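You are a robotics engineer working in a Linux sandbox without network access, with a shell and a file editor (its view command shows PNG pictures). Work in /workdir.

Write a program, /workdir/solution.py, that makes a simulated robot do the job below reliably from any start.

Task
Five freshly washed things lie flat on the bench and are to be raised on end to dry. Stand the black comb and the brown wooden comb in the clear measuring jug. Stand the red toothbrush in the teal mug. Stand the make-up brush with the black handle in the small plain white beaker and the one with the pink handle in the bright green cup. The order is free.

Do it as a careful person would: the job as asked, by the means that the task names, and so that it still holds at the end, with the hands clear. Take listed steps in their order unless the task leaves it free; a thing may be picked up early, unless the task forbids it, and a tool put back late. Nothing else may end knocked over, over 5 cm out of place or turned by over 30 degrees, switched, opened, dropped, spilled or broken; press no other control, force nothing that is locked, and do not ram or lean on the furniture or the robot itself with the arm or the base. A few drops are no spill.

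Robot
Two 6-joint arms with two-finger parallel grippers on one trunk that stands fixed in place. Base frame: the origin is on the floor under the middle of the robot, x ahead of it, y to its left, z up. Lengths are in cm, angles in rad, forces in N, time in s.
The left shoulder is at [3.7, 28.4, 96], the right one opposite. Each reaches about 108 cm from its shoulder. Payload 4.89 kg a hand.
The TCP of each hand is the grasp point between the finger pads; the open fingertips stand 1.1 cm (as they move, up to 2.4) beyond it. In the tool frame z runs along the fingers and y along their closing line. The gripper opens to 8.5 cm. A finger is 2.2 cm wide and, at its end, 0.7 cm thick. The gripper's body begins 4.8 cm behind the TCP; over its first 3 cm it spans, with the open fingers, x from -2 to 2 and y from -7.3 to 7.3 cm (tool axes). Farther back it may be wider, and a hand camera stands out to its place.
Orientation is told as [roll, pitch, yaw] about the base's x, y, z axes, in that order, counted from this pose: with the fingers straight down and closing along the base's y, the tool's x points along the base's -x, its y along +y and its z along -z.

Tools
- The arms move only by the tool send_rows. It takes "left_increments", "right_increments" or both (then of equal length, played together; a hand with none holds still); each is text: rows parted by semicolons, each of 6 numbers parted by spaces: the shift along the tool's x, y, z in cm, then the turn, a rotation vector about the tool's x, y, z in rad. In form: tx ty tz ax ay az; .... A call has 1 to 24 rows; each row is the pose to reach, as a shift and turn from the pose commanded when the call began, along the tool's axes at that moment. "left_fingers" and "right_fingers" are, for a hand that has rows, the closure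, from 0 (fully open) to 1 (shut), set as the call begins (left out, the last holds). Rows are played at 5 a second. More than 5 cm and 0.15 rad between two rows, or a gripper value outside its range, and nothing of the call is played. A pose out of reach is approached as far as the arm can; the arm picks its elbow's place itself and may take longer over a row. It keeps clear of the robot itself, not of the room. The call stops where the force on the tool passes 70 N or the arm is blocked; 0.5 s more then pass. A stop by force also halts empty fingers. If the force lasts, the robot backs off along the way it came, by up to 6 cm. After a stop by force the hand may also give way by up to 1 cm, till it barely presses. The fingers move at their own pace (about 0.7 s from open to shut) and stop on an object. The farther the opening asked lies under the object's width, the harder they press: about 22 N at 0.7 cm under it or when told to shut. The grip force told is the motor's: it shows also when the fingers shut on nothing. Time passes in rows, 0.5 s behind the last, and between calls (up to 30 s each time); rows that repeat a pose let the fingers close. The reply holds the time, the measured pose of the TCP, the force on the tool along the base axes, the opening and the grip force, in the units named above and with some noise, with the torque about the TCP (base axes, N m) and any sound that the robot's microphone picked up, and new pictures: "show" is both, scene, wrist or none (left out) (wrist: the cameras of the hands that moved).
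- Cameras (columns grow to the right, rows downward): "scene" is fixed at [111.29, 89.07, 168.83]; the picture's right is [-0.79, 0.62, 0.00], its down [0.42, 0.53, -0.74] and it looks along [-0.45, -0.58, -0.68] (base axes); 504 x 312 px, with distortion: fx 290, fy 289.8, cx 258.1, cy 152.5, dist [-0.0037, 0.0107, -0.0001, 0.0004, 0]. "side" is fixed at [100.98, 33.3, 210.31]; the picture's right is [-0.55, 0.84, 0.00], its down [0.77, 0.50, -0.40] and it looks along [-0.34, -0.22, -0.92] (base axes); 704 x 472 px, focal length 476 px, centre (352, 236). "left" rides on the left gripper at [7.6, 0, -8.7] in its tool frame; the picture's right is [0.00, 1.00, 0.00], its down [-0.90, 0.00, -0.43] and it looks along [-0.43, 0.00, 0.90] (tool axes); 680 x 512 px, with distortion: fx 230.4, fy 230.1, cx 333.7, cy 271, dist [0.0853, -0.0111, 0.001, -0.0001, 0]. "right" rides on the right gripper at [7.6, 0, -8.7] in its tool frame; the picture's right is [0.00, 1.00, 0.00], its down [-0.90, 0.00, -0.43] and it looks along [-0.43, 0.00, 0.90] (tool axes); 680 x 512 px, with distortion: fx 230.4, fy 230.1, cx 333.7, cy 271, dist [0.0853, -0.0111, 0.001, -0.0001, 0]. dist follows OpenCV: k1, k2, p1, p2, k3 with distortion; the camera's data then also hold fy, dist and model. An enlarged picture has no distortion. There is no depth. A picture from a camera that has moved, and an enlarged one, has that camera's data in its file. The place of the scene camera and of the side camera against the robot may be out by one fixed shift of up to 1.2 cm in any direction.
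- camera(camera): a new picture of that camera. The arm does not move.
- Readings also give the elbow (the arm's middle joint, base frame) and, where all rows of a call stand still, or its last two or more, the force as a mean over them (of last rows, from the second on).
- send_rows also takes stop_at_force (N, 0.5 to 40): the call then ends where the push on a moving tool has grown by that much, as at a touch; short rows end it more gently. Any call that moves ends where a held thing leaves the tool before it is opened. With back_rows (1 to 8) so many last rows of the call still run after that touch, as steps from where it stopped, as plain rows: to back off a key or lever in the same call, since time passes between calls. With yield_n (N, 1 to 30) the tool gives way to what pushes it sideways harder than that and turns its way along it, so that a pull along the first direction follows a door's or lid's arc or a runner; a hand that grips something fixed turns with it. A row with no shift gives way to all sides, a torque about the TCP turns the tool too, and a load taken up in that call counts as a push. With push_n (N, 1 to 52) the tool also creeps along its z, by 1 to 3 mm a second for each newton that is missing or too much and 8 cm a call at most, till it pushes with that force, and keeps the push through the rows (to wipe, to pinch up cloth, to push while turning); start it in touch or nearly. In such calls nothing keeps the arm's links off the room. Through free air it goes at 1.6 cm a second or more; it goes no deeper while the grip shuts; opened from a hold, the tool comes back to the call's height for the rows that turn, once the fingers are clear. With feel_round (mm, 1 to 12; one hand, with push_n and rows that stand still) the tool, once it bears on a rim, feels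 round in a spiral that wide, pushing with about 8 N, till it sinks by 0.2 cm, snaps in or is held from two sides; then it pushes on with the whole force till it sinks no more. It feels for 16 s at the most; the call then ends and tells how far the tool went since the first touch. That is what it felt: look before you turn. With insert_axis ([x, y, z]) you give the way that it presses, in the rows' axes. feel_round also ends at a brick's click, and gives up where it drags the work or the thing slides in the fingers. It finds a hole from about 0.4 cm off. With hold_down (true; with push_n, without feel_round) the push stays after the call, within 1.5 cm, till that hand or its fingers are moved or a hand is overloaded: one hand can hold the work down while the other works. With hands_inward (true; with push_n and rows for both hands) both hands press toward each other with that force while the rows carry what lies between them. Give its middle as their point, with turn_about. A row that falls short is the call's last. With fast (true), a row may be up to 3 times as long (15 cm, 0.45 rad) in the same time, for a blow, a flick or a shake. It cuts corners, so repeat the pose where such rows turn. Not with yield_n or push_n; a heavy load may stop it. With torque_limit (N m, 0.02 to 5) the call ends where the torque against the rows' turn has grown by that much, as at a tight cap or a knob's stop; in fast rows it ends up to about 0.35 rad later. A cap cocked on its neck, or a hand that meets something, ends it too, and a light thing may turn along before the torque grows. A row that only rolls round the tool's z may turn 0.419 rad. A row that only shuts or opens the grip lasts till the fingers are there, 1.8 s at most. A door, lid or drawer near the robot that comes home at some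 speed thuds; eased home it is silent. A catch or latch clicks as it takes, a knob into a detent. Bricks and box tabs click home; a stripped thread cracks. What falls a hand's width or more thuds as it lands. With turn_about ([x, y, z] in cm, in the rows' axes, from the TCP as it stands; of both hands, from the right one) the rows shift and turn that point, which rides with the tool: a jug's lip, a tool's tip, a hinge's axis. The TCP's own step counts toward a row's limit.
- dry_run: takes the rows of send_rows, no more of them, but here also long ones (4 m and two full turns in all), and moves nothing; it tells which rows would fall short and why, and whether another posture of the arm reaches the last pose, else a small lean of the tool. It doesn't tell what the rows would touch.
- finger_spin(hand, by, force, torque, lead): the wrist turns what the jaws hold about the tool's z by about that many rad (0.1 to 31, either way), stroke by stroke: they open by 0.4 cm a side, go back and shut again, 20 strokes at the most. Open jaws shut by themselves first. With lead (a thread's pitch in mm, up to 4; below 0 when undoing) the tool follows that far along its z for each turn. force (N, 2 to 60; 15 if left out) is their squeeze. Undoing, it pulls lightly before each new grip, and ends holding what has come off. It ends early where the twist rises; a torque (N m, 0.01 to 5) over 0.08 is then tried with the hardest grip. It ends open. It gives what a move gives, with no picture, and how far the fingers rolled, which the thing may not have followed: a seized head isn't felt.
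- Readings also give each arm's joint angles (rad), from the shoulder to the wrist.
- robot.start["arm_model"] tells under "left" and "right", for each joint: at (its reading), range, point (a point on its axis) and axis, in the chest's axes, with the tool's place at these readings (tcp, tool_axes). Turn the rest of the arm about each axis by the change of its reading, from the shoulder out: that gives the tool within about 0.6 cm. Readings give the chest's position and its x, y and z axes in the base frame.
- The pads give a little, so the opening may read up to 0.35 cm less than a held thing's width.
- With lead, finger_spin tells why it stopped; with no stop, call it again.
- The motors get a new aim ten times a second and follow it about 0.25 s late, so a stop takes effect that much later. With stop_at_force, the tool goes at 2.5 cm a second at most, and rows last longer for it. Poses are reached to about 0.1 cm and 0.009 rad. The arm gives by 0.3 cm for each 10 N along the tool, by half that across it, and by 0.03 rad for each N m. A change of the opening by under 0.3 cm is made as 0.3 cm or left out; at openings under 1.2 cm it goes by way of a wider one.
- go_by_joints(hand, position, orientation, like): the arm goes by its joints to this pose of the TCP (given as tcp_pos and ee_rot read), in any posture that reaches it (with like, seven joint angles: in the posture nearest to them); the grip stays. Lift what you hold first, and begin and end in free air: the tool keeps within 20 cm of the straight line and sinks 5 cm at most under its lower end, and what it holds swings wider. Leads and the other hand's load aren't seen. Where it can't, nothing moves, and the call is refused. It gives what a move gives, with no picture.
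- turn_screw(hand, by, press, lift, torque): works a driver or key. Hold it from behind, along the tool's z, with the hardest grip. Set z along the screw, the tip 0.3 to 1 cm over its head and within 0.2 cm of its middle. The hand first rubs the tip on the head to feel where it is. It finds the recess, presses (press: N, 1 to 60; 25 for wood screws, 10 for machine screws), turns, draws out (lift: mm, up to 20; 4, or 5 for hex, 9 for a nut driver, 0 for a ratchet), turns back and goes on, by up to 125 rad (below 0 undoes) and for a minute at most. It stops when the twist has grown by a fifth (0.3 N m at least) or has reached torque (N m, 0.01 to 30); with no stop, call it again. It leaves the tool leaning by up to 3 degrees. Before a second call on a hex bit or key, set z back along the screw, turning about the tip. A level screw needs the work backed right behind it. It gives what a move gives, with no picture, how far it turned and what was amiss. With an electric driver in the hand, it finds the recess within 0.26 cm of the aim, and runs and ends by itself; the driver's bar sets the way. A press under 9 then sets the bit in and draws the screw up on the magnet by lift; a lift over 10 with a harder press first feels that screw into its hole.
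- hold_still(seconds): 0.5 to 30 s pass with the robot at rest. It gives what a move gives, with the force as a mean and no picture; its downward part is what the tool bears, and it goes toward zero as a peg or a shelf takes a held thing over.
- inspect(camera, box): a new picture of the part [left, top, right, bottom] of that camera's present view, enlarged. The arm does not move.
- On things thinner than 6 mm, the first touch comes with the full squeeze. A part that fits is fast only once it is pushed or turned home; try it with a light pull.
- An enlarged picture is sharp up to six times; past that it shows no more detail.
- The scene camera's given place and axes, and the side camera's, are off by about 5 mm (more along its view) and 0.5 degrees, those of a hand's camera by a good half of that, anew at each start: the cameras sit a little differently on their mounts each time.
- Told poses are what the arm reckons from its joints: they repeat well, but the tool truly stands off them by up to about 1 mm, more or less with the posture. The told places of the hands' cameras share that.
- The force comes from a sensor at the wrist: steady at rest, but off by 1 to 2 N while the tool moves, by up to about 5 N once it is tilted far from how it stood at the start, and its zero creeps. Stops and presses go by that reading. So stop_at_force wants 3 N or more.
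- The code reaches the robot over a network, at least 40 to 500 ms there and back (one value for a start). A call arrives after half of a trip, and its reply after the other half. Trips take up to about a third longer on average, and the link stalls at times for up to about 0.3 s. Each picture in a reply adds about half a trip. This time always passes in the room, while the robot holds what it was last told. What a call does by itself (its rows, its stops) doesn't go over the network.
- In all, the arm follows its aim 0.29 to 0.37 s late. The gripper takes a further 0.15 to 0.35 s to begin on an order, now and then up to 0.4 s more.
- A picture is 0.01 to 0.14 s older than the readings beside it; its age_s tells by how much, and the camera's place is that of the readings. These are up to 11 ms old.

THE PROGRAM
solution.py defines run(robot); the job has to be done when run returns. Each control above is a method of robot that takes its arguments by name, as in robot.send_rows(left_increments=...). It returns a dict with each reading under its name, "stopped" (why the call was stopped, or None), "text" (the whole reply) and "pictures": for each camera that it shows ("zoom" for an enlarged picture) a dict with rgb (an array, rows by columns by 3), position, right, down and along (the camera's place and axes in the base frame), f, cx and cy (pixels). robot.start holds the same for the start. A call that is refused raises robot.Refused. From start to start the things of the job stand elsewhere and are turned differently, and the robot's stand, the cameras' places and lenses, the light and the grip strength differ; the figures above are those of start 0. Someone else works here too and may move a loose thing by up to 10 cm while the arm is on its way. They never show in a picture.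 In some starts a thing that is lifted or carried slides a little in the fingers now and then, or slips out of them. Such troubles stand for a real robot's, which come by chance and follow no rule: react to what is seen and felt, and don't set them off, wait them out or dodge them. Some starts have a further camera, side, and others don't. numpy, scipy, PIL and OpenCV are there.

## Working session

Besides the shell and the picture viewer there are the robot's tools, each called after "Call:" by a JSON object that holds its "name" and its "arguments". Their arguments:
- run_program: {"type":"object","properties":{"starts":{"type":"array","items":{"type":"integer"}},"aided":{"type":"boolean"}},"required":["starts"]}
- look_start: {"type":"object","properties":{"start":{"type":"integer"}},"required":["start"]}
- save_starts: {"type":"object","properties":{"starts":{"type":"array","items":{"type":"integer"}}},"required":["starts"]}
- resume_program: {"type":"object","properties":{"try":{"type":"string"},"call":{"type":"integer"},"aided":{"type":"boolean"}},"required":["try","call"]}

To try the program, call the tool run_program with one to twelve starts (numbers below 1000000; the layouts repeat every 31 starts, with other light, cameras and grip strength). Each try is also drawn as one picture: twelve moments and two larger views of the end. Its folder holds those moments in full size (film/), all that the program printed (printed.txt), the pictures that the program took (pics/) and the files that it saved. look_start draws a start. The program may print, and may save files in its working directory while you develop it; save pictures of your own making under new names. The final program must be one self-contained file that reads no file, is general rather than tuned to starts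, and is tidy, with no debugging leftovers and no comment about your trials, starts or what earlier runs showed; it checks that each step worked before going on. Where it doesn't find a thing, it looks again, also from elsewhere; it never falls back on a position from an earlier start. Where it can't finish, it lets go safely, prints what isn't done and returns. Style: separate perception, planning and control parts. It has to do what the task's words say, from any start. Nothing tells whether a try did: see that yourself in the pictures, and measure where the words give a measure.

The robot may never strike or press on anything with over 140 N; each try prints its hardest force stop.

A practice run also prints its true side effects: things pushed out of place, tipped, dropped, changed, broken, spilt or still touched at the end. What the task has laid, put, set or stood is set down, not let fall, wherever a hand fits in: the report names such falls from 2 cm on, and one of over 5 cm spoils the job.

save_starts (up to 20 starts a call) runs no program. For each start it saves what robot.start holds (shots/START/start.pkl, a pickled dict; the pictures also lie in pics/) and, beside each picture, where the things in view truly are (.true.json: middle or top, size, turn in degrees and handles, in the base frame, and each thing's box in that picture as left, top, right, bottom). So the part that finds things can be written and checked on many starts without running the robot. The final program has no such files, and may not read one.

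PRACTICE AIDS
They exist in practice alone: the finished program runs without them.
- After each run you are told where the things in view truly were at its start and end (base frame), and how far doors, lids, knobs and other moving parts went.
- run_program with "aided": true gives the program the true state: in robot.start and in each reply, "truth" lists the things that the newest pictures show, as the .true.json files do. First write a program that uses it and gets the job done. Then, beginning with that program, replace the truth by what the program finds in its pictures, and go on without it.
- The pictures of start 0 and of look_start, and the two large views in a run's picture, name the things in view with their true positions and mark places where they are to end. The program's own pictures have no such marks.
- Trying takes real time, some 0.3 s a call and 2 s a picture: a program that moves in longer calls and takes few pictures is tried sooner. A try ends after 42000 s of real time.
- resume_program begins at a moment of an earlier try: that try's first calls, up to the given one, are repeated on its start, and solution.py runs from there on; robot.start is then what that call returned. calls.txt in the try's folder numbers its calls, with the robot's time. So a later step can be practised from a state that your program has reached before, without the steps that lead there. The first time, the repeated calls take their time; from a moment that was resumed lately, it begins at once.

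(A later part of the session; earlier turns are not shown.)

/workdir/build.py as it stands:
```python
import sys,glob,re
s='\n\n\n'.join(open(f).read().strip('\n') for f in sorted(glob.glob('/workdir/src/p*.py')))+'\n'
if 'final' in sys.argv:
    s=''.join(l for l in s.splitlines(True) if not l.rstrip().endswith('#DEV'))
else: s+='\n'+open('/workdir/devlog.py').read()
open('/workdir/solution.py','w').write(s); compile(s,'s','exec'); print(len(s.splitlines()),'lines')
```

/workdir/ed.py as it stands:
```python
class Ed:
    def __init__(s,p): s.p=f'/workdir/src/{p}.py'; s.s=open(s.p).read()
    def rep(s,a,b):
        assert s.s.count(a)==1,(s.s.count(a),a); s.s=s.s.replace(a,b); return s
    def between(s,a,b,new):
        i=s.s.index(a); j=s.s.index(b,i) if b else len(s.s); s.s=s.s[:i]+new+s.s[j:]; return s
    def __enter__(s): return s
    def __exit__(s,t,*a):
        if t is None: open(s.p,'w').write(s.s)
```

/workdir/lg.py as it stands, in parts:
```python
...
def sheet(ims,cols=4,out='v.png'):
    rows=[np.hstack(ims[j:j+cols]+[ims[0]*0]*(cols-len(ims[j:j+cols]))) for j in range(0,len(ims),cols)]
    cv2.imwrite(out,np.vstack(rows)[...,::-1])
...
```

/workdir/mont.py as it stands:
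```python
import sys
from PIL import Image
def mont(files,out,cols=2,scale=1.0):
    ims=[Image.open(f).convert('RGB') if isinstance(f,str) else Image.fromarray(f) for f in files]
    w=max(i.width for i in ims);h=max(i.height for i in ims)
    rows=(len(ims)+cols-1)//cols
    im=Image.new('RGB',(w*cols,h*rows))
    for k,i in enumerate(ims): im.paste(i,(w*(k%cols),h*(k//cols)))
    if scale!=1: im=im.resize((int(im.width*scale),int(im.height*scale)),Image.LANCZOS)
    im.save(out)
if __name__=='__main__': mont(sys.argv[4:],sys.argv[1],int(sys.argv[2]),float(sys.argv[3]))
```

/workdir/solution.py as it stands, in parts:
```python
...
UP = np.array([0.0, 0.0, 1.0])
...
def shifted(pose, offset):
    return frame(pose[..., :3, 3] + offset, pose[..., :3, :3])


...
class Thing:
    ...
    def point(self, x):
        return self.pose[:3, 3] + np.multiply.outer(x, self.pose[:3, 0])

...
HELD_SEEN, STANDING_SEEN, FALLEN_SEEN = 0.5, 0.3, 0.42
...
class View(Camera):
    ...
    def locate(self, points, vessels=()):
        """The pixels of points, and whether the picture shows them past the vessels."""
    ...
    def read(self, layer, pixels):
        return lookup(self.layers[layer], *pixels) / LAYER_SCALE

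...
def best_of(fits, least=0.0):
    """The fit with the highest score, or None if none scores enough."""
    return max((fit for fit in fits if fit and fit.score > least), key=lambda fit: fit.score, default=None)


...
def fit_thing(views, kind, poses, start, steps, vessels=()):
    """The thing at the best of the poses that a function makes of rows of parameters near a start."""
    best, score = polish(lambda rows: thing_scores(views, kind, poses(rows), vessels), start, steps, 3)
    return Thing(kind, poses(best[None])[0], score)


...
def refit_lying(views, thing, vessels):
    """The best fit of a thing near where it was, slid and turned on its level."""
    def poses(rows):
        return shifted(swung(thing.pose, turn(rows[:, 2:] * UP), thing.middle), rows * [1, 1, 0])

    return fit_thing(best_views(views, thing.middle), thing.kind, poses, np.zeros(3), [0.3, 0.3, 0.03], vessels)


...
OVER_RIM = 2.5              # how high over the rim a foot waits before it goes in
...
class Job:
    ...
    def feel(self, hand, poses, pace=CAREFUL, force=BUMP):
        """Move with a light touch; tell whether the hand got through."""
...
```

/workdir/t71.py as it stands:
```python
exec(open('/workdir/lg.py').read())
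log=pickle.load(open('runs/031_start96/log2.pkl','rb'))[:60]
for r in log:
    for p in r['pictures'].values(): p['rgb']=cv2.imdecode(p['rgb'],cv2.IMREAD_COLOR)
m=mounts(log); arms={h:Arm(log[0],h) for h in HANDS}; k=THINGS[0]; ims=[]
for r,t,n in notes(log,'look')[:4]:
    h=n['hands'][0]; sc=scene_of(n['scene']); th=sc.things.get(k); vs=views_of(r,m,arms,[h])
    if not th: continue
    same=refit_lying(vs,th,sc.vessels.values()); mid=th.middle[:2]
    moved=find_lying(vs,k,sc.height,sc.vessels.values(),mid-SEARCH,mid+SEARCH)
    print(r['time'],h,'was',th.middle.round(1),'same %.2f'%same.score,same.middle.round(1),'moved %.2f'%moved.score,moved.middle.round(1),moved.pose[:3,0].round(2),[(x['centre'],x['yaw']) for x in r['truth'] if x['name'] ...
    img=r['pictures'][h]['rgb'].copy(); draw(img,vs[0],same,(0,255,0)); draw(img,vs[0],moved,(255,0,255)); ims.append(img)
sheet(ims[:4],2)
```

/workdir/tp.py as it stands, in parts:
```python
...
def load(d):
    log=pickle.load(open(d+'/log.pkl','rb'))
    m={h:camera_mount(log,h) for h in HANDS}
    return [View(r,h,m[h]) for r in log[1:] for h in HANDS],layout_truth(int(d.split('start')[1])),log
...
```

View /workdir/v.png

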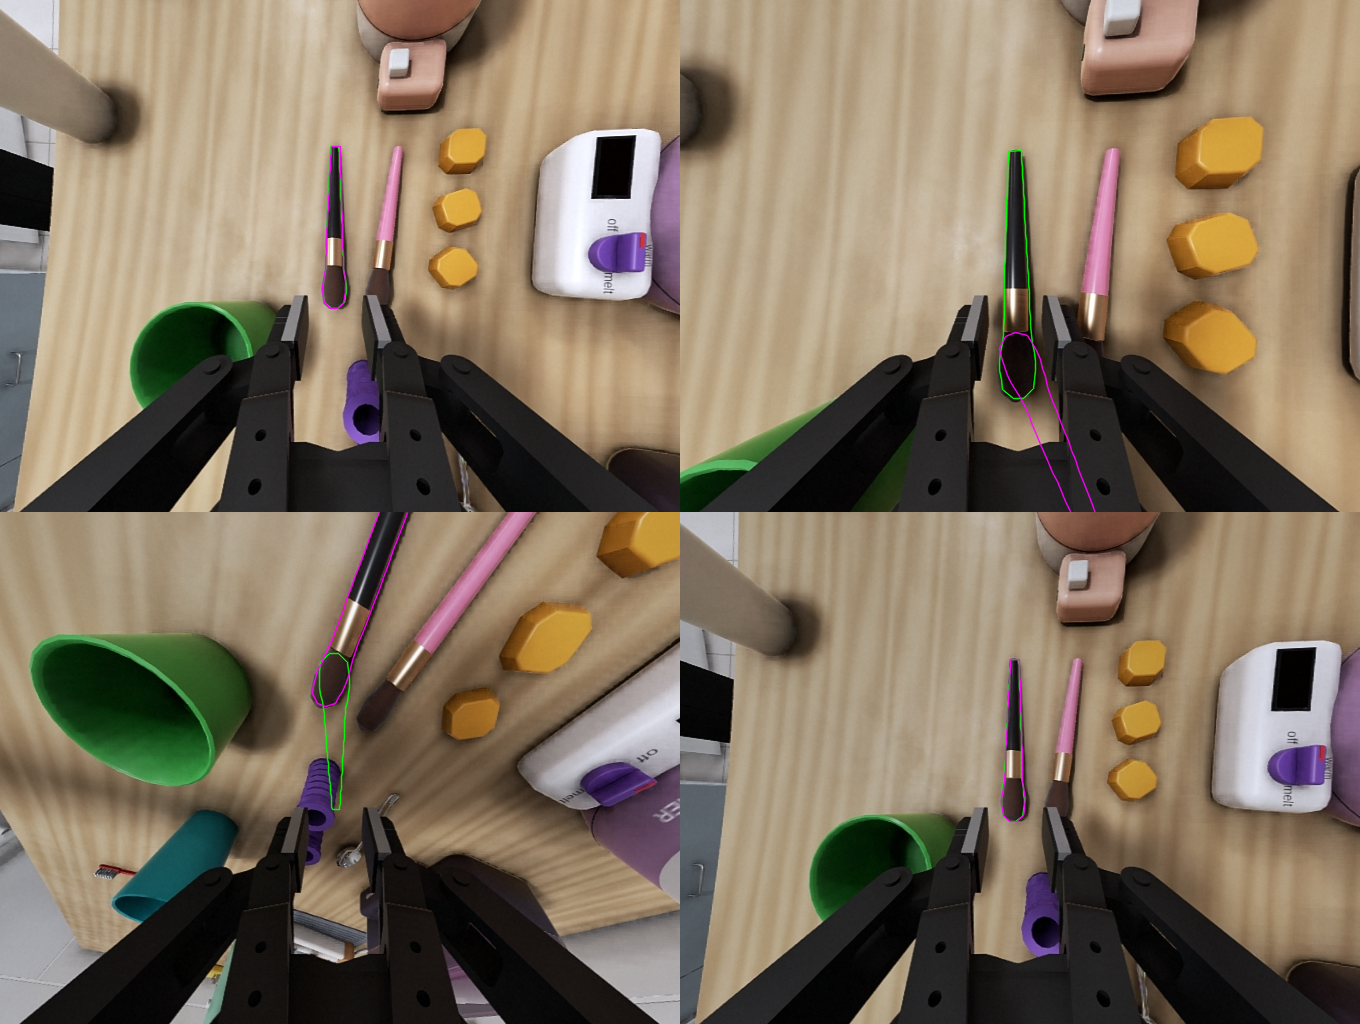

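```bash
cd /workdir; grep -H "fallen" runs/01*/printed.txt runs/02*/printed.txt | grep -v False | sed 's/runs\///; s/\/printed.txt: *fallen//; s/array//g; s/  */ /g' | sed -E 's/(0\.[0-9]{2})[0-9]+/\1/' | cut -c1-120 | head -60; echo; grep -h "sight" runs/01[5-8]*/printed.txt runs/02*/printed.txt | awk '$3>1.5' | tr '\n' ';'
```

```text
012_start66 pink make-up brush (0.43, ([66.5, -7.4, 93.9]), ([0.14, 0.02, 0.99]))
012_start66 pink make-up brush (0.40, ([66.5, -7.4, 93.9]), ([0.11, 0.01, 0.99]))
017_start93 red toothbrush (0.58, ([ 65. , -25.3, 93.8]), ([-0.16, -0.59, 0.79]))
017_start94 black make-up brush (0.46, ([ 86. , -30.5, 93.6]), ([0.25, 0.27, 0.93]))
017_start94 black make-up brush (0.44, ([ 85.2, -30.8, 93.4]), ([0.37, 0.22, 0.9 ]))
017_start94 black make-up brush (0.43, ([ 86.5, -30.8, 93.8]), ([0.19, 0.15, 0.97]))
017_start94 black make-up brush (0.45, ([107.3, -26.8, 93.8]), ([-0.56, 0.81, 0.17]))
017_start94 black make-up brush (0.44, ([101.6, -47. , 93. ]), ([-0.32, 0.95, 0.01]))
017_start94 black make-up brush (0.42, ([ 86.7, -31. , 93.8]), ([0.14, 0.19, 0.97]))
017_start94 black make-up brush (0.53, ([ 73.3, -28.3, 92.8]), ([ 0.55, -0.1 , 0.83]))
017_start97 black make-up brush (0.67, ([87.2, 3.5, 88.1]), ([ 0.86, -0.45, -0.23]))
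017_start97 pink make-up brush (0.80, ([94.2, -6.2, 86.6]), ([ 0.09, -0.99, 0.07]))
017_start97 red toothbrush (0.53, ([ 72. , -53.5, 87.5]), ([ 0.28, -0.96, 0. ]))
017_start97 red toothbrush (0.87, ([ 72.3, -60.6, 86.4]), ([ 0.29, -0.96, 0. ]))
017_start97 red toothbrush (0.74, ([ 79.1, -42. , 86.9]), ([ 0.8 , -0.61, 0.01]))
017_start97 red toothbrush (0.74, ([ 79.1, -41.9, 86.9]), ([ 0.8 , -0.61, 0.01]))
017_start97 red toothbrush (0.74, ([ 79.2, -42. , 86.8]), ([ 0.8, -0.6, 0. ]))
017_start97 red toothbrush (0.73, ([ 79.1, -41.9, 86.8]), ([ 0.8 , -0.6 , -0.01]))
017_start97 black comb (0.77, ([75.9, 44.9, 86.2]), ([0.02, 1. , 0.01]))
017_start97 brown comb (0.91, ([71.3, 36.6, 86.5]), ([ 0.98, -0.18, 0.03]))
017_start97 red toothbrush (0.75, ([ 79.2, -42.4, 86.9]), ([ 0.78, -0.62, 0. ]))
017_start98 pink make-up brush (0.60, ([67.5, 13.2, 92.3]), ([0.63, 0.09, 0.77]))
017_start98 pink make-up brush (0.74, ([67.4, 13.3, 92.3]), ([0.64, 0.1 , 0.76]))
017_start98 pink make-up brush (0.73, ([67.4, 13.3, 92.3]), ([0.64, 0.1 , 0.76]))
017_start98 red toothbrush (0.63, ([ 69.8, -65.3, 86.4]), ([ 0.42, -0.91, 0. ]))
017_start98 pink make-up brush (0.56, ([67.5, 12.7, 92.4]), ([0.6 , 0.12, 0.79]))
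017_start98 pink make-up brush (0.56, ([67. , 12.5, 92.8]), ([0.51, 0.09, 0.85]))
017_start98 pink make-up brush (0.60, ([67.2, 12.5, 92.8]), ([0.5 , 0.09, 0.86]))
017_start98 pink make-up brush (0.57, ([67.5, 12.6, 92.3]), ([0.61, 0.12, 0.78]))
017_start98 pink make-up brush (0.57, ([67.1, 12.5, 92.8]), ([0.5 , 0.09, 0.86]))
017_start99 black make-up brush (0.63, ([94.5, -2.7, 87.6]), ([ 0.93, 0.36, -0.1 ]))
017_start99 black comb (0.65, ([78.3, 30.2, 89.6]), ([0.78, 0.52, 0.35]))
018_start97 black make-up brush (0.53, ([ 81.8, -12. , 91.2]), ([ 0.97, 0.24, -0.05]))
018_start97 black make-up brush (0.70, ([98.1, 2.7, 97. ]), ([-0.48, 0.73, 0.49]))
018_start97 black make-up brush (0.32, ([76.3, -9.6, 94. ]), ([-0.1 , 0.06, 0.99]))
021_start137 black comb (0.62, ([84.4, 15. , 95.8]), ([ 0.18, -0.03, 0.98]))
024_start182 red toothbrush (0.64, ([ 73.6, -40.1, 86.5]), ([0.81, 0.59, 0. ]))
024_start182 red toothbrush (0.65, ([ 73.7, -40.1, 86.5]), ([0.84, 0.55, 0. ]))
024_start182 red toothbrush (0.65, ([ 73.7, -40.1, 86.5]), ([0.84, 0.55, 0. ]))
024_start182 red toothbrush (0.64, ([ 73.7, -40.1, 86.5]), ([0.84, 0.55, 0. ]))
024_start182 red toothbrush (0.63, ([ 73.7, -40.1, 86.5]), ([0.84, 0.55, 0. ]))
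024_start182 brown comb (0.61, ([72.6, 12.7, 96.6]), ([0.54, 0.03, 0.84]))
027_start199 red toothbrush (0.75, ([ 81.6, -63.8, 87. ]), ([-0.85, -0.53, 0.04]))

  sight 0.97 5.7;  sight 0.93 6.5;  sight 0.97 9.5;  sight 0.67 5.4;  sight 0.98 2.5;  sight 0.73 7.4;  sight 0.98 1.9;  sight 0.69 2.0;  sight 0.97 5.0;  sight 0.94 5.3;  sight 0.9 6.0;  sight 0.97 8.7;  sight 0.98 6.5;  sight 0.89 9.6;  sight 0.86 9.9;  sight 0.8 6.2;  sight 0.97 2.9;  sight 0.96 6.9;  sight 0.65 4.5;  sight 0.99 4.7;  sight 0.84 9.5;
```

```bash
cd /workdir; cat > e21.py <<'E'
from ed import Ed
with Ed('p2_perception') as e:
    e.rep("HELD_SEEN, STANDING_SEEN, FALLEN_SEEN = 0.5, 0.3, 0.42","HELD_SEEN, STANDING_SEEN, FALLEN_SEEN, PROPPED_SEEN = 0.5, 0.3, 0.42, 0.56")
    e.rep('''    return best_of(refit_lying(views, Thing(kind, pose), vessels) for pose in poses)
''','''    fits = [refit_lying(views, Thing(kind, pose), vessels) for pose in poses]
    return best_of(fit for fit in fits if handle_in_view(views, fit, vessels))
''')
    e.rep('''def find_lying(views''','''def handle_in_view(views, thing, vessels):
    """Whether a view shows much of the place of a thing's handle: a head alone is no sighting."""
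    start, end, _ = thing.kind.parts[0]
    return any(view.locate(thing.point(np.linspace(start, end, 10)), vessels)[1].mean() > 0.35 for view in views)


def find_lying(views''')
    e.rep('''        fits.append(fit_thing(views, kind, poses, start, [0.4, 0.4, 0.4, 0.04, 0.04], vessels))
    return best_of(fits)''','''        fits.append(fit_thing(views, kind, poses, start, [0.4, 0.4, 0.4, 0.04, 0.04], vessels))
    return best_of(fits, PROPPED_SEEN)''')
    e.rep('''    def missing(self):''','''    def holder(self, thing):
        """The vessel on whose floor an end of a thing rests, or None."""
        return next((vessel for vessel in self.vessels.values()
                     if np.linalg.norm(thing.ends - vessel.centre, axis=1).min() < vessel.kind.base), None)

    def missing(self):''')
    e.rep('''        """Note where near views show a lying thing: about where it was, unless it shows better elsewhere."""
''','''        """Note where near views show a lying thing: about where it was, unless it shows better elsewhere."""
        if self.holder(thing):      # the wall screens most of it, so what several views showed holds
            return thing
''')
with Ed('p5_job') as e:
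    e.rep('''        for vessel in scene.vessels.values():
            if np.linalg.norm(thing.ends - vessel.centre, axis=1).min() < vessel.kind.base:
                self.feel(hand, [shifted(pose, (vessel.kind.height + OVER_RIM) * UP)])
''','''        if holder := scene.holder(thing):
            self.feel(hand, [shifted(pose, (holder.kind.height + OVER_RIM) * UP)])
''')
E
python3 e21.py; python3 t71.py; python3 build.py; cat faults.py >> solution.py; python3 -c "compile(open('solution.py').read(),'s','exec')"
```

```text
62.8 right was [ 81.4 -11.   86.9] same 0.87 [ 81.4 -11.   86.9] moved 0.88 [ 81.4 -11.   86.9] [ 0.06 -1.    0.02] [([81.3, -11.0, 87.0], -86.0), ([86.2, -11.0, 87.0], -95.0)]
68.9 right was [ 81.4 -11.   86.9] same 0.76 [ 81.4 -11.   86.9] moved 0.77 [ 81.4 -11.1  86.9] [ 0.05 -1.    0.02] [([81.3, -11.0, 87.0], -86.0), ([86.2, -11.0, 87.0], -95.0)]
77.8 right was [ 84.6 -21.5  86.9] same 0.18 [ 84.7 -21.4  86.9] moved 0.86 [ 81.4 -10.8  86.9] [ 0.07 -1.    0.02] [([81.3, -11.0, 87.0], -86.0), ([86.2, -11.0, 87.0], -95.0)]
82.9 right was [ 81.4 -10.8  86.9] same 0.81 [ 81.4 -11.1  86.9] moved 0.82 [ 81.4 -11.   86.9] [ 0.06 -1.    0.02] [([81.3, -11.0, 87.0], -86.0), ([86.2, -11.0, 87.0], -95.0)]
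2062 lines
```

Call:
{"name": "run_program", "arguments": {"starts": [94,93,95], "aided": true}}

```text
start 94: the program ran to its end; ended at 1496 s after 449 calls; force stops 0; side effects: tooth mug tipped; tooth mug was pushed out of place; picture: runs/032_start94/film.png
truly, at the start (base frame, cm): toothbrush middle [83.5, -50.8, 86.7], turned 64.0 degrees; tooth mug top [85.1, -31.5, 86.5], turned -30.0 degrees; comb middle [83.9, 49.8, 86.2], turned -92.0 degrees; bench jug top [71.7, 16.0, 86.4], turned 163.0 degrees; comb middle [69.0, 41.0, 86.2], turned -60.0 degrees; make-up brush middle [91.3, -11.0, 87.0], turned -86.0 degrees; rinse beaker top [78.6, -4.4, 86.5], turned -144.0 degrees; make-up brush middle [96.2, -11.0, 87.0], turned -95.0 degrees; soda cup top [71.2, -29.2, 86.5], turned -101.0 degrees; bench jug middle [70.3, 16.4, 93.2], turned 163.0 degrees; weighing cup middle [71.2, -29.2, 89.8], turned -101.0 degrees; tooth mug middle [85.1, -31.5, 91.0], turned -30.0 degrees; rinsing beaker middle [78.6, -4.4, 90.0], turned -144.0 degrees
truly, at the end (base frame, cm): toothbrush middle [81.0, -25.7, 87.0], turned 81.0 degrees; tooth mug top [79.9, -34.8, 88.9], turned 11.0 degrees; comb middle [71.7, 11.6, 95.8], turned 89.0 degrees; bench jug top [71.7, 15.8, 86.4], turned 164.0 degrees; comb middle [75.1, 19.2, 98.2], turned -136.0 degrees; make-up brush middle [80.0, -27.2, 87.1], turned 86.0 degrees; rinse beaker top [78.5, -4.4, 86.5], turned -135.0 degrees; make-up brush middle [74.0, -29.2, 93.9], turned -4.0 degrees; soda cup top [71.2, -29.2, 86.5], turned -101.0 degrees
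truly, parts that move: ultraviolet steriliser box start button slides from 0 (shut) to 3 (open) mm: -0 at the start, -0 to -0 on the way, -0 at the end; brush washer pad turns from 0 (shut) to 360 (open) degrees: 0 at the start, 0 to 0 on the way, 0 at the end; brush washer switch slides from 0 (shut) to 18 (open) mm: 0 at the start, 0 to 0 on the way, 0 at the end; electric toothbrush power button slides from 0 (shut) to 3 (open) mm: -0 at the start, -0 to -0 on the way, -0 at the end; ultraviolet steriliser box lid turns from 0 (shut) to 100 (open) degrees: -0 at the start, -0 to -0 on the way, -0 at the end; straightener arm turns from 0 (shut) to 9 (open) degrees: 9 at the start, 9 to 9 on the way, 9 at the end; wax warmer dial turns from 0 (shut) to 180 (open) degrees: 0 at the start, 0 to 0 on the way, 0 at the end; nail lamp tray slides from 0 (shut) to 100 (open) mm: 0 at the start, 0 to 0 on the way, 0 at the end
brush (0.46, array([ 86. , -30.6,  93.6]), array([0.28, 0.26, 0.92]))
pink ma t-0.03 h0.82 0.6 v0.80 0.1 v0.78 0.1 st 0.67
  plan red toothbrush right [7.5 0.  0.  0. ] False 2
  plan red toothbrush right [13.    0.49  0.    0.  ] True 15
  watcher 12.4
  watcher 11.5
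red too t-0.01 t-0.01 h0.94 1.1 h0.96 0.2 v0.69 0.1 v0.68 0.1
Setback: it does not show in its vessel. Looking at the bench again.
survey 86.12 [0.49, 0.66, 0.71, 0.51] [('pink ma', 0.53, 1), ('red too', 0.4, 1), ('black c', 0.78, 0), ('brown c', 0.9, 0)]
  fallen black make-up brush (0.46, array([ 86.7, -30.4,  93.8]), array([0.17, 0.22, 0.96]))
black c t-0.10 h0.55 2.1 h0.00 0.0 v0.34 0.2 v0.30 0.0 st 0.59
FAULT brown c rim
brown c t-0.11
Setback: dropped on purpose. Looking at the bench again.
survey 86.12 [0.52, 0.66, 0.71, 0.47] [('pink ma', 0.54, 1), ('red too', 0.39, 1), ('black c', 0.53, 1), ('brown c', 0.9, 0)]
  fallen black make-up brush (0.44, array([ 86.7, -30.4,  93.8]), array([0.16, 0.22, 0.96]))
  plan brown comb left [ 9.   -0.26  0.    3.14] False 3
brown c t-0.09 t-0.09 h0.65 0.2 v0.22 0.4 v0.23 0.2 st 0.56
  plan black make-up brush right [ 9.9   0.77 -1.57  0.  ] True 16
  sight 0.44 0.0
  sight 0.44 0.0
  bump right [ 79.3  -4.1 106.1] 2.9
  vessel moved [0. 0. 0.] 0.42994298009821447
  bump right [ 79.2  -3.6 106.1] 3.0
  crowded way left 15.5 2.0
  crowded way left 68.8 2.0
  crowded way left 144.9 2.0
  crowded way left 11.0 2.0
  crowded way left 5.8 2.0
  crowded way left 15.5 2.0
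  crowded way left 68.8 2.0
  crowded way left 144.9 2.0
  crowded way left 11.0 2.0
  crowded way left 5.8 2.0
  vessel moved [0. 0. 0.] 0.5444051344245905
  watcher 11.7
  crowded way left 27.6 2.0
  crowded way left 19.8 2.0
  crowded way left 8.0 2.0
  crowded way left 2.9 2.0
  bump right [ 79.5  -4.2 105.5] 2.4
  crowded way left 1509480.7 2.0
  crowded way left 3.1 2.0
  vessel moved [-0.2 -0.1  0. ] 0.5244946130587902
  bump right [ 78.   -3.2 105.4] 2.3
  vessel moved [0. 0. 0.] 0.5065146239285687
black m t+8.10 h0.00 0.0 v0.43 0.0 h0.00 0.0 v0.37 0.0 h0.00 0.0 v0.67 0.2 h0.00 0.0 v0.48 0.0
Setback: it did not go in. Looking at the bench again.
  bump right [ 78.6 -23.9  90. ] 1.0
survey 86.12 [0.65, 0.7, 0.44] [('pink ma', 0.5, 1), ('black c', 0.53, 1), ('brown c', 0.57, 1)]
  fallen black make-up brush False
  fallen red toothbrush False
Not done: the black make-up brush is not seen standing in the white beaker.
Not done: the red toothbrush is not seen standing in the teal mug.

start 93: the program ran to its end; ended at 920 s after 289 calls; force stops 0; side effects: none; picture: runs/032_start93/film.png
truly, at the start (base frame, cm): toothbrush middle [69.8, -64.9, 86.7], turned 176.0 degrees; tooth mug top [69.7, -36.4, 86.5], turned -16.0 degrees; comb middle [72.5, 65.1, 86.2], turned 72.0 degrees; bench jug top [73.7, 22.8, 86.4], turned -173.0 degrees; comb middle [67.7, 38.8, 86.2], turned -176.0 degrees; make-up brush middle [86.3, -6.0, 87.0], turned -86.0 degrees; rinse beaker top [63.6, 5.0, 86.5], turned 62.0 degrees; make-up brush middle [91.2, -6.0, 87.0], turned -95.0 degrees; soda cup top [65.4, -22.1, 86.5], turned 88.0 degrees; weighing cup middle [65.4, -22.1, 89.8], turned 88.0 degrees; tooth mug middle [69.7, -36.4, 91.0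], turned -16.0 degrees; bench jug middle [72.3, 22.6, 93.2], turned -173.0 degrees; heated roller middle [90.0, -29.9, 89.0], turned -90.0 degrees; rinsing beaker middle [63.6, 5.0, 90.0], turned 62.0 degrees; heated roller middle [90.0, -19.5, 89.0], turned -90.0 degrees; heated roller middle [91.2, -24.7, 89.0], turned -90.0 degrees
truly, at the end (base frame, cm): toothbrush middle [71.9, -36.4, 95.4], turned 0.0 degrees; tooth mug top [69.7, -36.4, 86.5], turned -16.0 degrees; comb middle [73.9, 18.4, 95.8], turned 91.0 degrees; bench jug top [73.8, 22.7, 86.4], turned -174.0 degrees; comb middle [76.2, 26.6, 98.1], turned -120.0 degrees; make-up brush middle [64.9, 6.3, 93.9], turned 44.0 degrees; rinse beaker top [63.6, 5.0, 86.5], turned 62.0 degrees; make-up brush middle [68.4, -21.9, 93.9], turned -2.0 degrees; soda cup top [65.7, -22.1, 86.5], turned 89.0 degrees; tooth mug middle [69.7, -36.4, 91.0], turned -16.0 degrees
truly, parts that move: electric toothbrush power button slides from 0 (shut) to 3 (open) mm: -0 at the start, -0 to -0 on the way, -0 at the end; ultraviolet steriliser box start button slides from 0 (shut) to 3 (open) mm: -0 at the start, -0 to -0 on the way, -0 at the end; brush washer switch slides from 0 (shut) to 18 (open) mm: 0 at the start, 0 to 0 on the way, 0 at the end; ultraviolet steriliser box lid turns from 0 (shut) to 100 (open) degrees: -0 at the start, -0 to -0 on the way, -0 at the end; brush washer pad turns from 0 (shut) to 360 (open) degrees: 0 at the start, 0 to 0 on the way, 0 at the end; straightener arm turns from 0 (shut) to 9 (open) degrees: 9 at the start, 9 to 9 on the way, 9 at the end; wax warmer dial turns from 0 (shut) to 180 (open) degrees: 0 at the start, 0 to 0 on the way, 0 at the end; nail lamp tray slides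 from 0 (shut) to 100 (open) mm: 0 at the start, 0 to 0 on the way, 0 at the end
survey 86.5 [0.6, 0.67, 0.69, 0.46] [('black m', 0.75, 0), ('pink ma', 0.83, 0), ('red too', 0.85, 0), ('black c', 0.85, 0), ('brown c', 0.77, 0)]
  probe [ 81. -47.] 86.12
black m t-0.05 h0.73 0.4 v0.72 0.1 v0.66 0.1 st 0.68
pink ma t-0.00 h0.76 0.9 v0.79 0.0 v0.79 0.0 st 0.64
  sight 0.93 8.1
FAULT red too wrong
red too t-0.00
Setback: dropped on purpose. Looking at the bench again.
survey 86.12 [0.68, 0.59, 0.59, 0.46] [('black m', 0.49, 1), ('pink ma', 0.48, 1), ('black c', 0.86, 0), ('brown c', 0.88, 0)]
  fallen red toothbrush (0.51, array([ 64.9, -19.3,  93.8]), array([-0.21,  0.58,  0.79]))
  sight 0.51 0.0
  sight 0.51 0.0
red too t+9.58 h0.63 0.2 v0.80 0.1 v0.75 0.1 st 0.54
FAULT black c moved
  vessel moved [3.5 5.  0. ] 0.3656322295530887
black c t-0.07 h0.51 0.5 v0.31 6.1 h0.00 0.0 v0.28 0.3 v0.31 0.2 st 0.66
  plan brown comb left [13.5  0.   0.   0. ] False 3
brown c t-0.06
Setback: it slipped out of the fingers. Looking at the bench again.
survey 86.12 [0.64, 0.63, 0.59, 0.4] [('black m', 0.49, 1), ('pink ma', 0.46, 1), ('red too', 0.73, 1), ('black c', 0.56, 1), ('brown c', 0.88, 0)]
  plan brown comb left [13.5  0.   0.   0. ] False 3
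brown c t-0.08
Setback: it slipped out of the fingers. Looking at the bench again.
survey 86.12 [0.64, 0.62, 0.59, 0.43] [('black m', 0.49, 1), ('pink ma', 0.47, 1), ('red too', 0.74, 1), ('black c', 0.56, 1), ('brown c', 0.89, 0)]
  watcher 10.9
brown c t-0.06 h0.64 0.4 v0.25 0.3 v0.27 0.1 st 0.51
survey 86.12 [0.64, 0.62, 0.59, 0.39] [('black m', 0.48, 1), ('pink ma', 0.47, 1), ('red too', 0.73, 1), ('black c', 0.57, 1), ('brown c', 0.67, 1)]
All five things are seen standing in their vessels.

start 95: the program ran to its end; ended at 597 s after 210 calls; force stops 0; side effects: none; picture: runs/032_start95/film.png
truly, at the start (base frame, cm): toothbrush middle [72.5, -57.1, 86.7], turned -81.0 degrees; tooth mug top [70.7, -42.3, 86.5], turned 77.0 degrees; comb middle [79.6, 39.4, 86.2], turned 72.0 degrees; bench jug top [67.2, 16.5, 86.4], turned 5.0 degrees; comb middle [66.1, 57.1, 86.2], turned 109.0 degrees; make-up brush middle [86.3, -11.0, 87.0], turned -86.0 degrees; rinse beaker top [75.3, -2.6, 86.5], turned -163.0 degrees; make-up brush middle [91.2, -11.0, 87.0], turned -95.0 degrees; soda cup top [74.1, -12.9, 86.5], turned -4.0 degrees; weighing cup middle [74.1, -12.9, 89.8], turned -4.0 degrees; bench jug middle [68.7, 16.6, 93.2], turned 5.0 degrees; tooth mug middle [70.7, -42.3, 91.0], turned 77.0 degrees; rinsing beaker middle [75.3, -2.6, 90.0], turned -163.0 degrees; heated roller middle [90.0, -24.5, 89.0], turned -90.0 degrees; heated roller middle [91.2, -29.7, 89.0], turned -90.0 degrees; heated roller middle [90.0, -34.9, 89.0], turned -90.0 degrees
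truly, at the end (base frame, cm): toothbrush middle [73.0, -42.3, 95.5], turned 1.0 degrees; tooth mug top [70.7, -42.3, 86.5], turned 77.0 degrees; comb middle [70.0, 13.5, 95.7], turned 135.0 degrees; bench jug top [67.2, 16.5, 86.4], turned 5.0 degrees; comb middle [64.7, 12.4, 98.2], turned 62.0 degrees; make-up brush middle [76.9, -1.7, 93.9], turned 28.0 degrees; rinse beaker top [75.3, -2.6, 86.5], turned -164.0 degrees; make-up brush middle [76.7, -11.9, 93.8], turned 7.0 degrees; soda cup top [73.9, -13.2, 86.5], turned -5.0 degrees; tooth mug middle [70.7, -42.3, 91.0], turned 77.0 degrees
truly, parts that move: ultraviolet steriliser box start button slides from 0 (shut) to 3 (open) mm: -0 at the start, -0 to -0 on the way, -0 at the end; brush washer pad turns from 0 (shut) to 360 (open) degrees: 0 at the start, -0.1 to 0 on the way, -0.1 at the end; brush washer switch slides from 0 (shut) to 18 (open) mm: 0 at the start, 0 to 0 on the way, 0 at the end; ultraviolet steriliser box lid turns from 0 (shut) to 100 (open) degrees: -0 at the start, -0 to -0 on the way, -0 at the end; wax warmer dial turns from 0 (shut) to 180 (open) degrees: 0 at the start, 0 to 0 on the way, 0 at the end; straightener arm turns from 0 (shut) to 9 (open) degrees: 9 at the start, 9 to 9 on the way, 9 at the end
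survey 86.0 [0.59, 0.64, 0.58, 0.55] [('black m', 0.71, 0), ('pink ma', 0.78, 0), ('red too', 0.75, 0), ('black c', 0.83, 0), ('brown c', 0.93, 0)]
  probe [ 81. -32.] 86.06
black m t-0.05 h0.62 0.7 v0.67 0.2 v0.61 0.2 st 0.60
FAULT pink ma rim
pink ma t-0.00
Setback: dropped on purpose. Looking at the bench again.
survey 86.06 [0.6, 0.65, 0.52, 0.54] [('black m', 0.53, 1), ('pink ma', 0.79, 0), ('red too', 0.77, 0), ('black c', 0.82, 0), ('brown c', 0.93, 0)]
  crowded way right 8.4 9.0
pink ma t-0.04 h0.91 0.4 v0.74 0.8 v0.66 0.8 st 0.63
FAULT red too moved
  vessel moved [3.2 5.1 0. ] 0.7874020870918405
red too t-0.01 h0.74 0.1 v0.74 6.1 h0.83 0.3 v0.73 0.1 v0.72 0.2 st 0.64
black c t-0.06 h0.67 0.4 v0.33 0.2 v0.28 0.3 st 0.48
brown c t-0.05 h0.71 0.2 v0.29 0.7 v0.22 0.7 st 0.52
survey 86.06 [0.52, 0.57, 0.51, 0.44] [('black m', 0.54, 1), ('pink ma', 0.54, 1), ('red too', 0.69, 1), ('black c', 0.46, 1), ('brown c', 0.49, 1)]
All five things are seen standing in their vessels.
```

View /workdir/runs/032_start94/film.png

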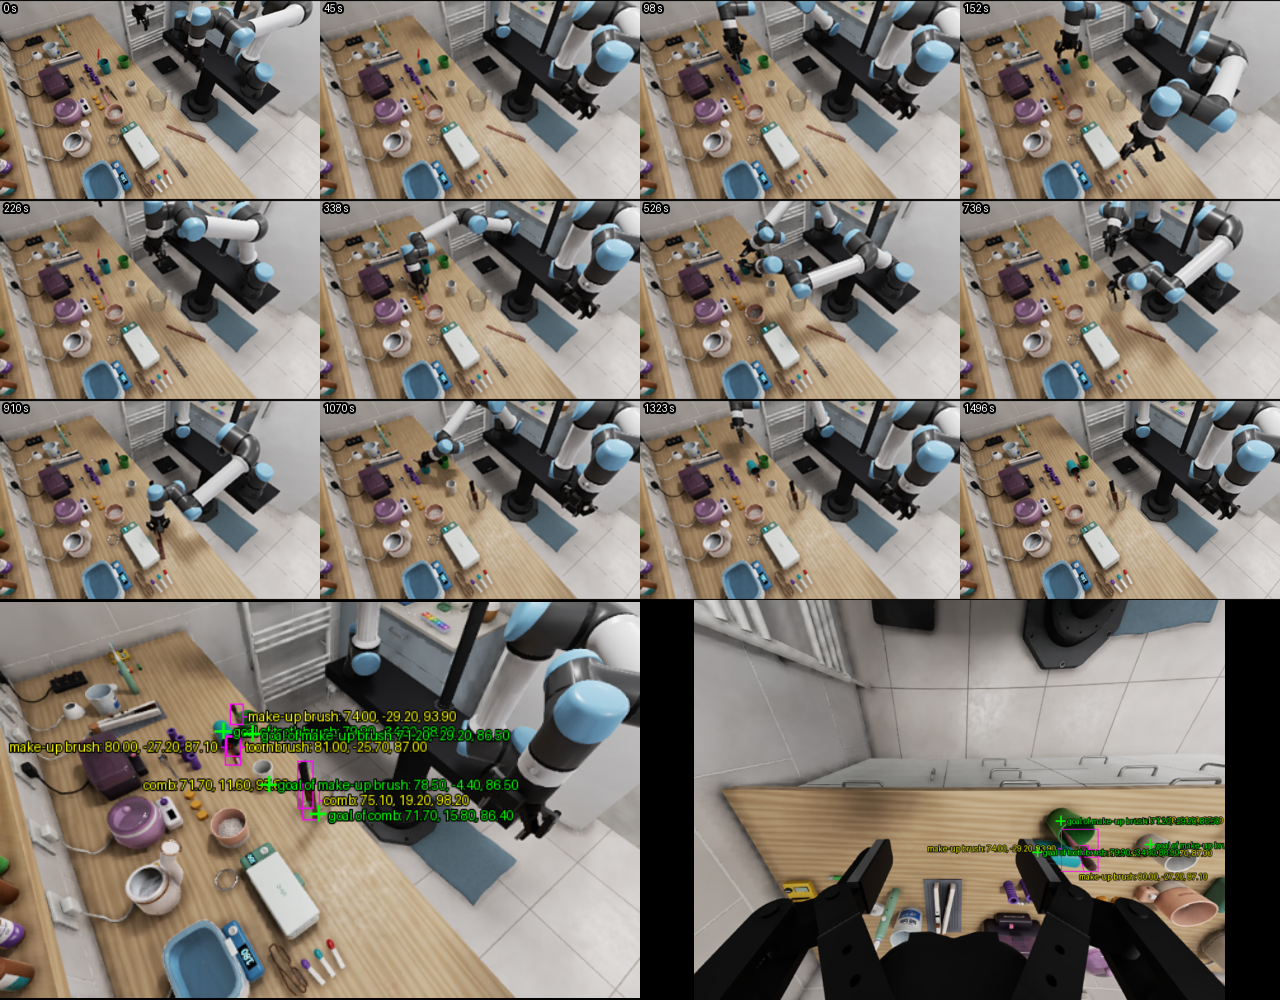

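```bash
cd /workdir; head -12 runs/032_start94/printed.txt | cut -c1-140; cat > t72.py <<'E'
exec(open('/workdir/lg.py').read())
log=pickle.load(open('runs/032_start94/log2.pkl','rb'))
i0=[i for i,r in enumerate(log) for t,n in r.get('notes',[]) if t=='look' and n['load'] and n['load']['kind'].startswith('black m')]
a=i0[0]-22; ims=[]
for i in list(range(a,i0[0]+4))+list(range(i0[-1],i0[-1]+16)):
    r=log[i]; print(i,round(r['time']),np.round(r['right_tcp_pos'],1),'w',r['right_grip_width'],'F',r['right_ft_force'],(r['stopped'] or '')[:20],[(x['name'][:9],x.get('centre',x.get('top'))) for x in r['truth'] if x['name'] in('tooth mug',)][:1] if r['pictures'] else '')
    if r['pictures'] and len(ims)<4:
        for h,p in r['pictures'].items(): ims.append(cv2.imdecode(p['rgb'],cv2.IMREAD_COLOR))
sheet(ims[:4],2)
E
python3 t72.py
```

```text
survey 86.0 [0.65, 0.69, 0.68, 0.49] [('black m', 0.73, 0), ('pink ma', 0.79, 0), ('red too', 0.84, 0), ('black c', 0.79, 0), ('brown c', 0.
  probe [ 75. -44.] 86.12
FAULT black m wrong
black m t-0.05
Setback: dropped on purpose. Looking at the bench again.
survey 86.12 [0.53, 0.71, 0.71, 0.49] [('pink ma', 0.79, 0), ('red too', 0.81, 0), ('black c', 0.77, 0), ('brown c', 0.89, 0)]
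  fallen black make-up brush (0.45, array([ 86. , -30.7,  93.6]), array([0.27, 0.26, 0.93]))
black m
Setback: no hand can get at it well. Looking at the bench again.
survey 86.12 [0.55, 0.71, 0.7, 0.51] [('pink ma', 0.79, 0), ('red too', 0.83, 0), ('black c', 0.79, 0), ('brown c', 0.89, 0)]
  fallen black make-up brush (0.46, array([ 86. , -30.6,  93.6]), array([0.28, 0.26, 0.92]))
pink ma t-0.03 h0.82 0.6 v0.80 0.1 v0.78 0.1 st 0.67
310 1026 [ 77.1  -2.1 108.2] w 8.47 F [0.2, 0.1, 1.9]  
311 1029 [ 77.1  -2.1 108.2] w 8.47 F [0.1, 0.0, 2.2]  
312 1032 [ 77.1  -2.1 108.2] w 8.47 F [0.1, 0.2, 2.1]  
313 1034 [ 77.1  -2.1 108.2] w 8.47 F [0.2, 0.2, 2.0]  
314 1035 [ 77.1  -2.1 108.2] w 8.47 F [-0.1, 0.3, 2.1]  [('tooth mug', [85.5, -31.6, 86.5])]
315 1041 [ 77.1  -2.  108.2] w 8.47 F [0.5, 0.0, 2.4]  
316 1044 [ 77.1  -2.  108.2] w 3.33 F [0.4, -0.1, 2.4]  
317 1050 [ 82.1 -23.9 103.1] w 3.33 F [1.2, 0.3, 2.4]  
318 1051 [ 82.1 -23.9 103.1] w 3.33 F [1.2, 0.0, 2.4]  [('tooth mug', [85.5, -31.6, 86.5])]
319 1054 [ 84.6 -26.8  99.9] w 3.33 F [1.1, -0.1, 2.2]  
320 1057 [ 86.5 -29.1  98.2] w 3.33 F [0.9, 0.2, 2.2]  
321 1058 [ 86.4 -29.1  98.2] w 3.33 F [1.2, 0.2, 2.2]  [('tooth mug', [85.5, -31.6, 86.5])]
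322 1060 [ 86.3 -29.   97.7] w 3.33 F [1.4, -0.7, 2.6]  
323 1063 [ 86.5 -29.   97.2] w 3.33 F [1.6, -0.2, 2.0]  
324 1070 [ 86.5 -29.   97.2] w 2.07 F [1.6, 0.0, 2.7]  
325 1072 [ 86.5 -29.   98.6] w 2.07 F [1.5, -0.2, 0.9]  
326 1076 [ 86.4 -29.  104.2] w 2.04 F [1.2, -0.5, 1.4]  
327 1080 [ 86.5 -29.  109.7] w 2.04 F [1.5, -0.4, 1.4]  
328 1082 [ 86.5 -29.  112.7] w 2.04 F [1.8, -0.4, 0.9]  
329 1085 [ 86.5 -29.  112.7] w 2.04 F [1.6, -0.2, 0.8]  
330 1090 [ 86.5 -29.1 112.7] w 2.0 F [1.6, -0.6, 1.1]  
331 1096 [ 79.3  -4.  107.6] w 2.0 F [0.6, -0.5, 1.7]  
332 1097 [ 79.3  -4.  107.6] w 2.0 F [0.5, -0.4, 1.7]  [('tooth mug', [78.7, -4.8, 96.4])]
333 1100 [ 79.3  -4.1 106.1] w 1.96 F [0.6, -0.3, 4.6] stopped in row 7 (ri 
334 1103 [ 79.3  -4.  107.6] w 1.92 F [0.5, -0.1, 1.2]  
335 1107 [ 79.3  -4.  107.6] w 1.92 F [0.4, -0.8, 0.9]  
374 1238 [ 78.   -3.3 107.5] w 1.81 F [0.1, -0.4, 1.4]  [('tooth mug', [79.8, -5.9, 96.7])]
375 1244 [ 78.   -3.3 107.5] w 1.81 F [-0.1, -0.3, 1.1]  
376 1249 [ 78.3 -11.7 120.5] w 1.81 F [0.5, 0.2, 0.2]  
377 1254 [ 76.9 -23.7 120.5] w 1.81 F [0.8, 0.0, -0.3]  
378 1258 [ 78.6 -24.   91.2] w 1.81 F [0.6, -0.1, 0.0]  
379 1260 [ 78.6 -23.9  90. ] w 1.85 F [0.8, -1.0, 2.9] stopped in row 6 (ri 
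380 1263 [ 78.6 -24.   90. ] w 3.26 F [1.2, -0.3, 0.8]  
381 1266 [ 78.7 -22.3  91.8] w 3.26 F [1.0, -0.7, 0.6]  
382 1268 [ 78.6 -17.7  96.5] w 3.26 F [0.8, -0.8, 0.7]  
383 1271 [ 78.1 -17.9 112. ] w 3.26 F [1.3, -0.6, 0.9]  
384 1276 [ 55. -58. 122.] w 3.26 F [-0.3, -0.3, -0.3]  
385 1279 [ 55. -58. 122.] w 8.51 F [-0.2, -0.3, -0.2]  
386 1284 [ 68. -62. 120.] w 8.51 F [-0.6, -0.4, -0.2]  
387 1285 [ 68. -62. 120.] w 8.51 F [-0.5, -0.5, -0.4]  [('tooth mug', [79.9, -34.8, 88.9])]
388 1289 [ 67.9 -36.  120. ] w 8.51 F [-0.5, -0.5, -0.1]  
389 1290 [ 67.9 -36.  120. ] w 8.51 F [-0.5, -0.5, -0.4]  [('tooth mug', [79.9, -34.8, 88.9])]
```

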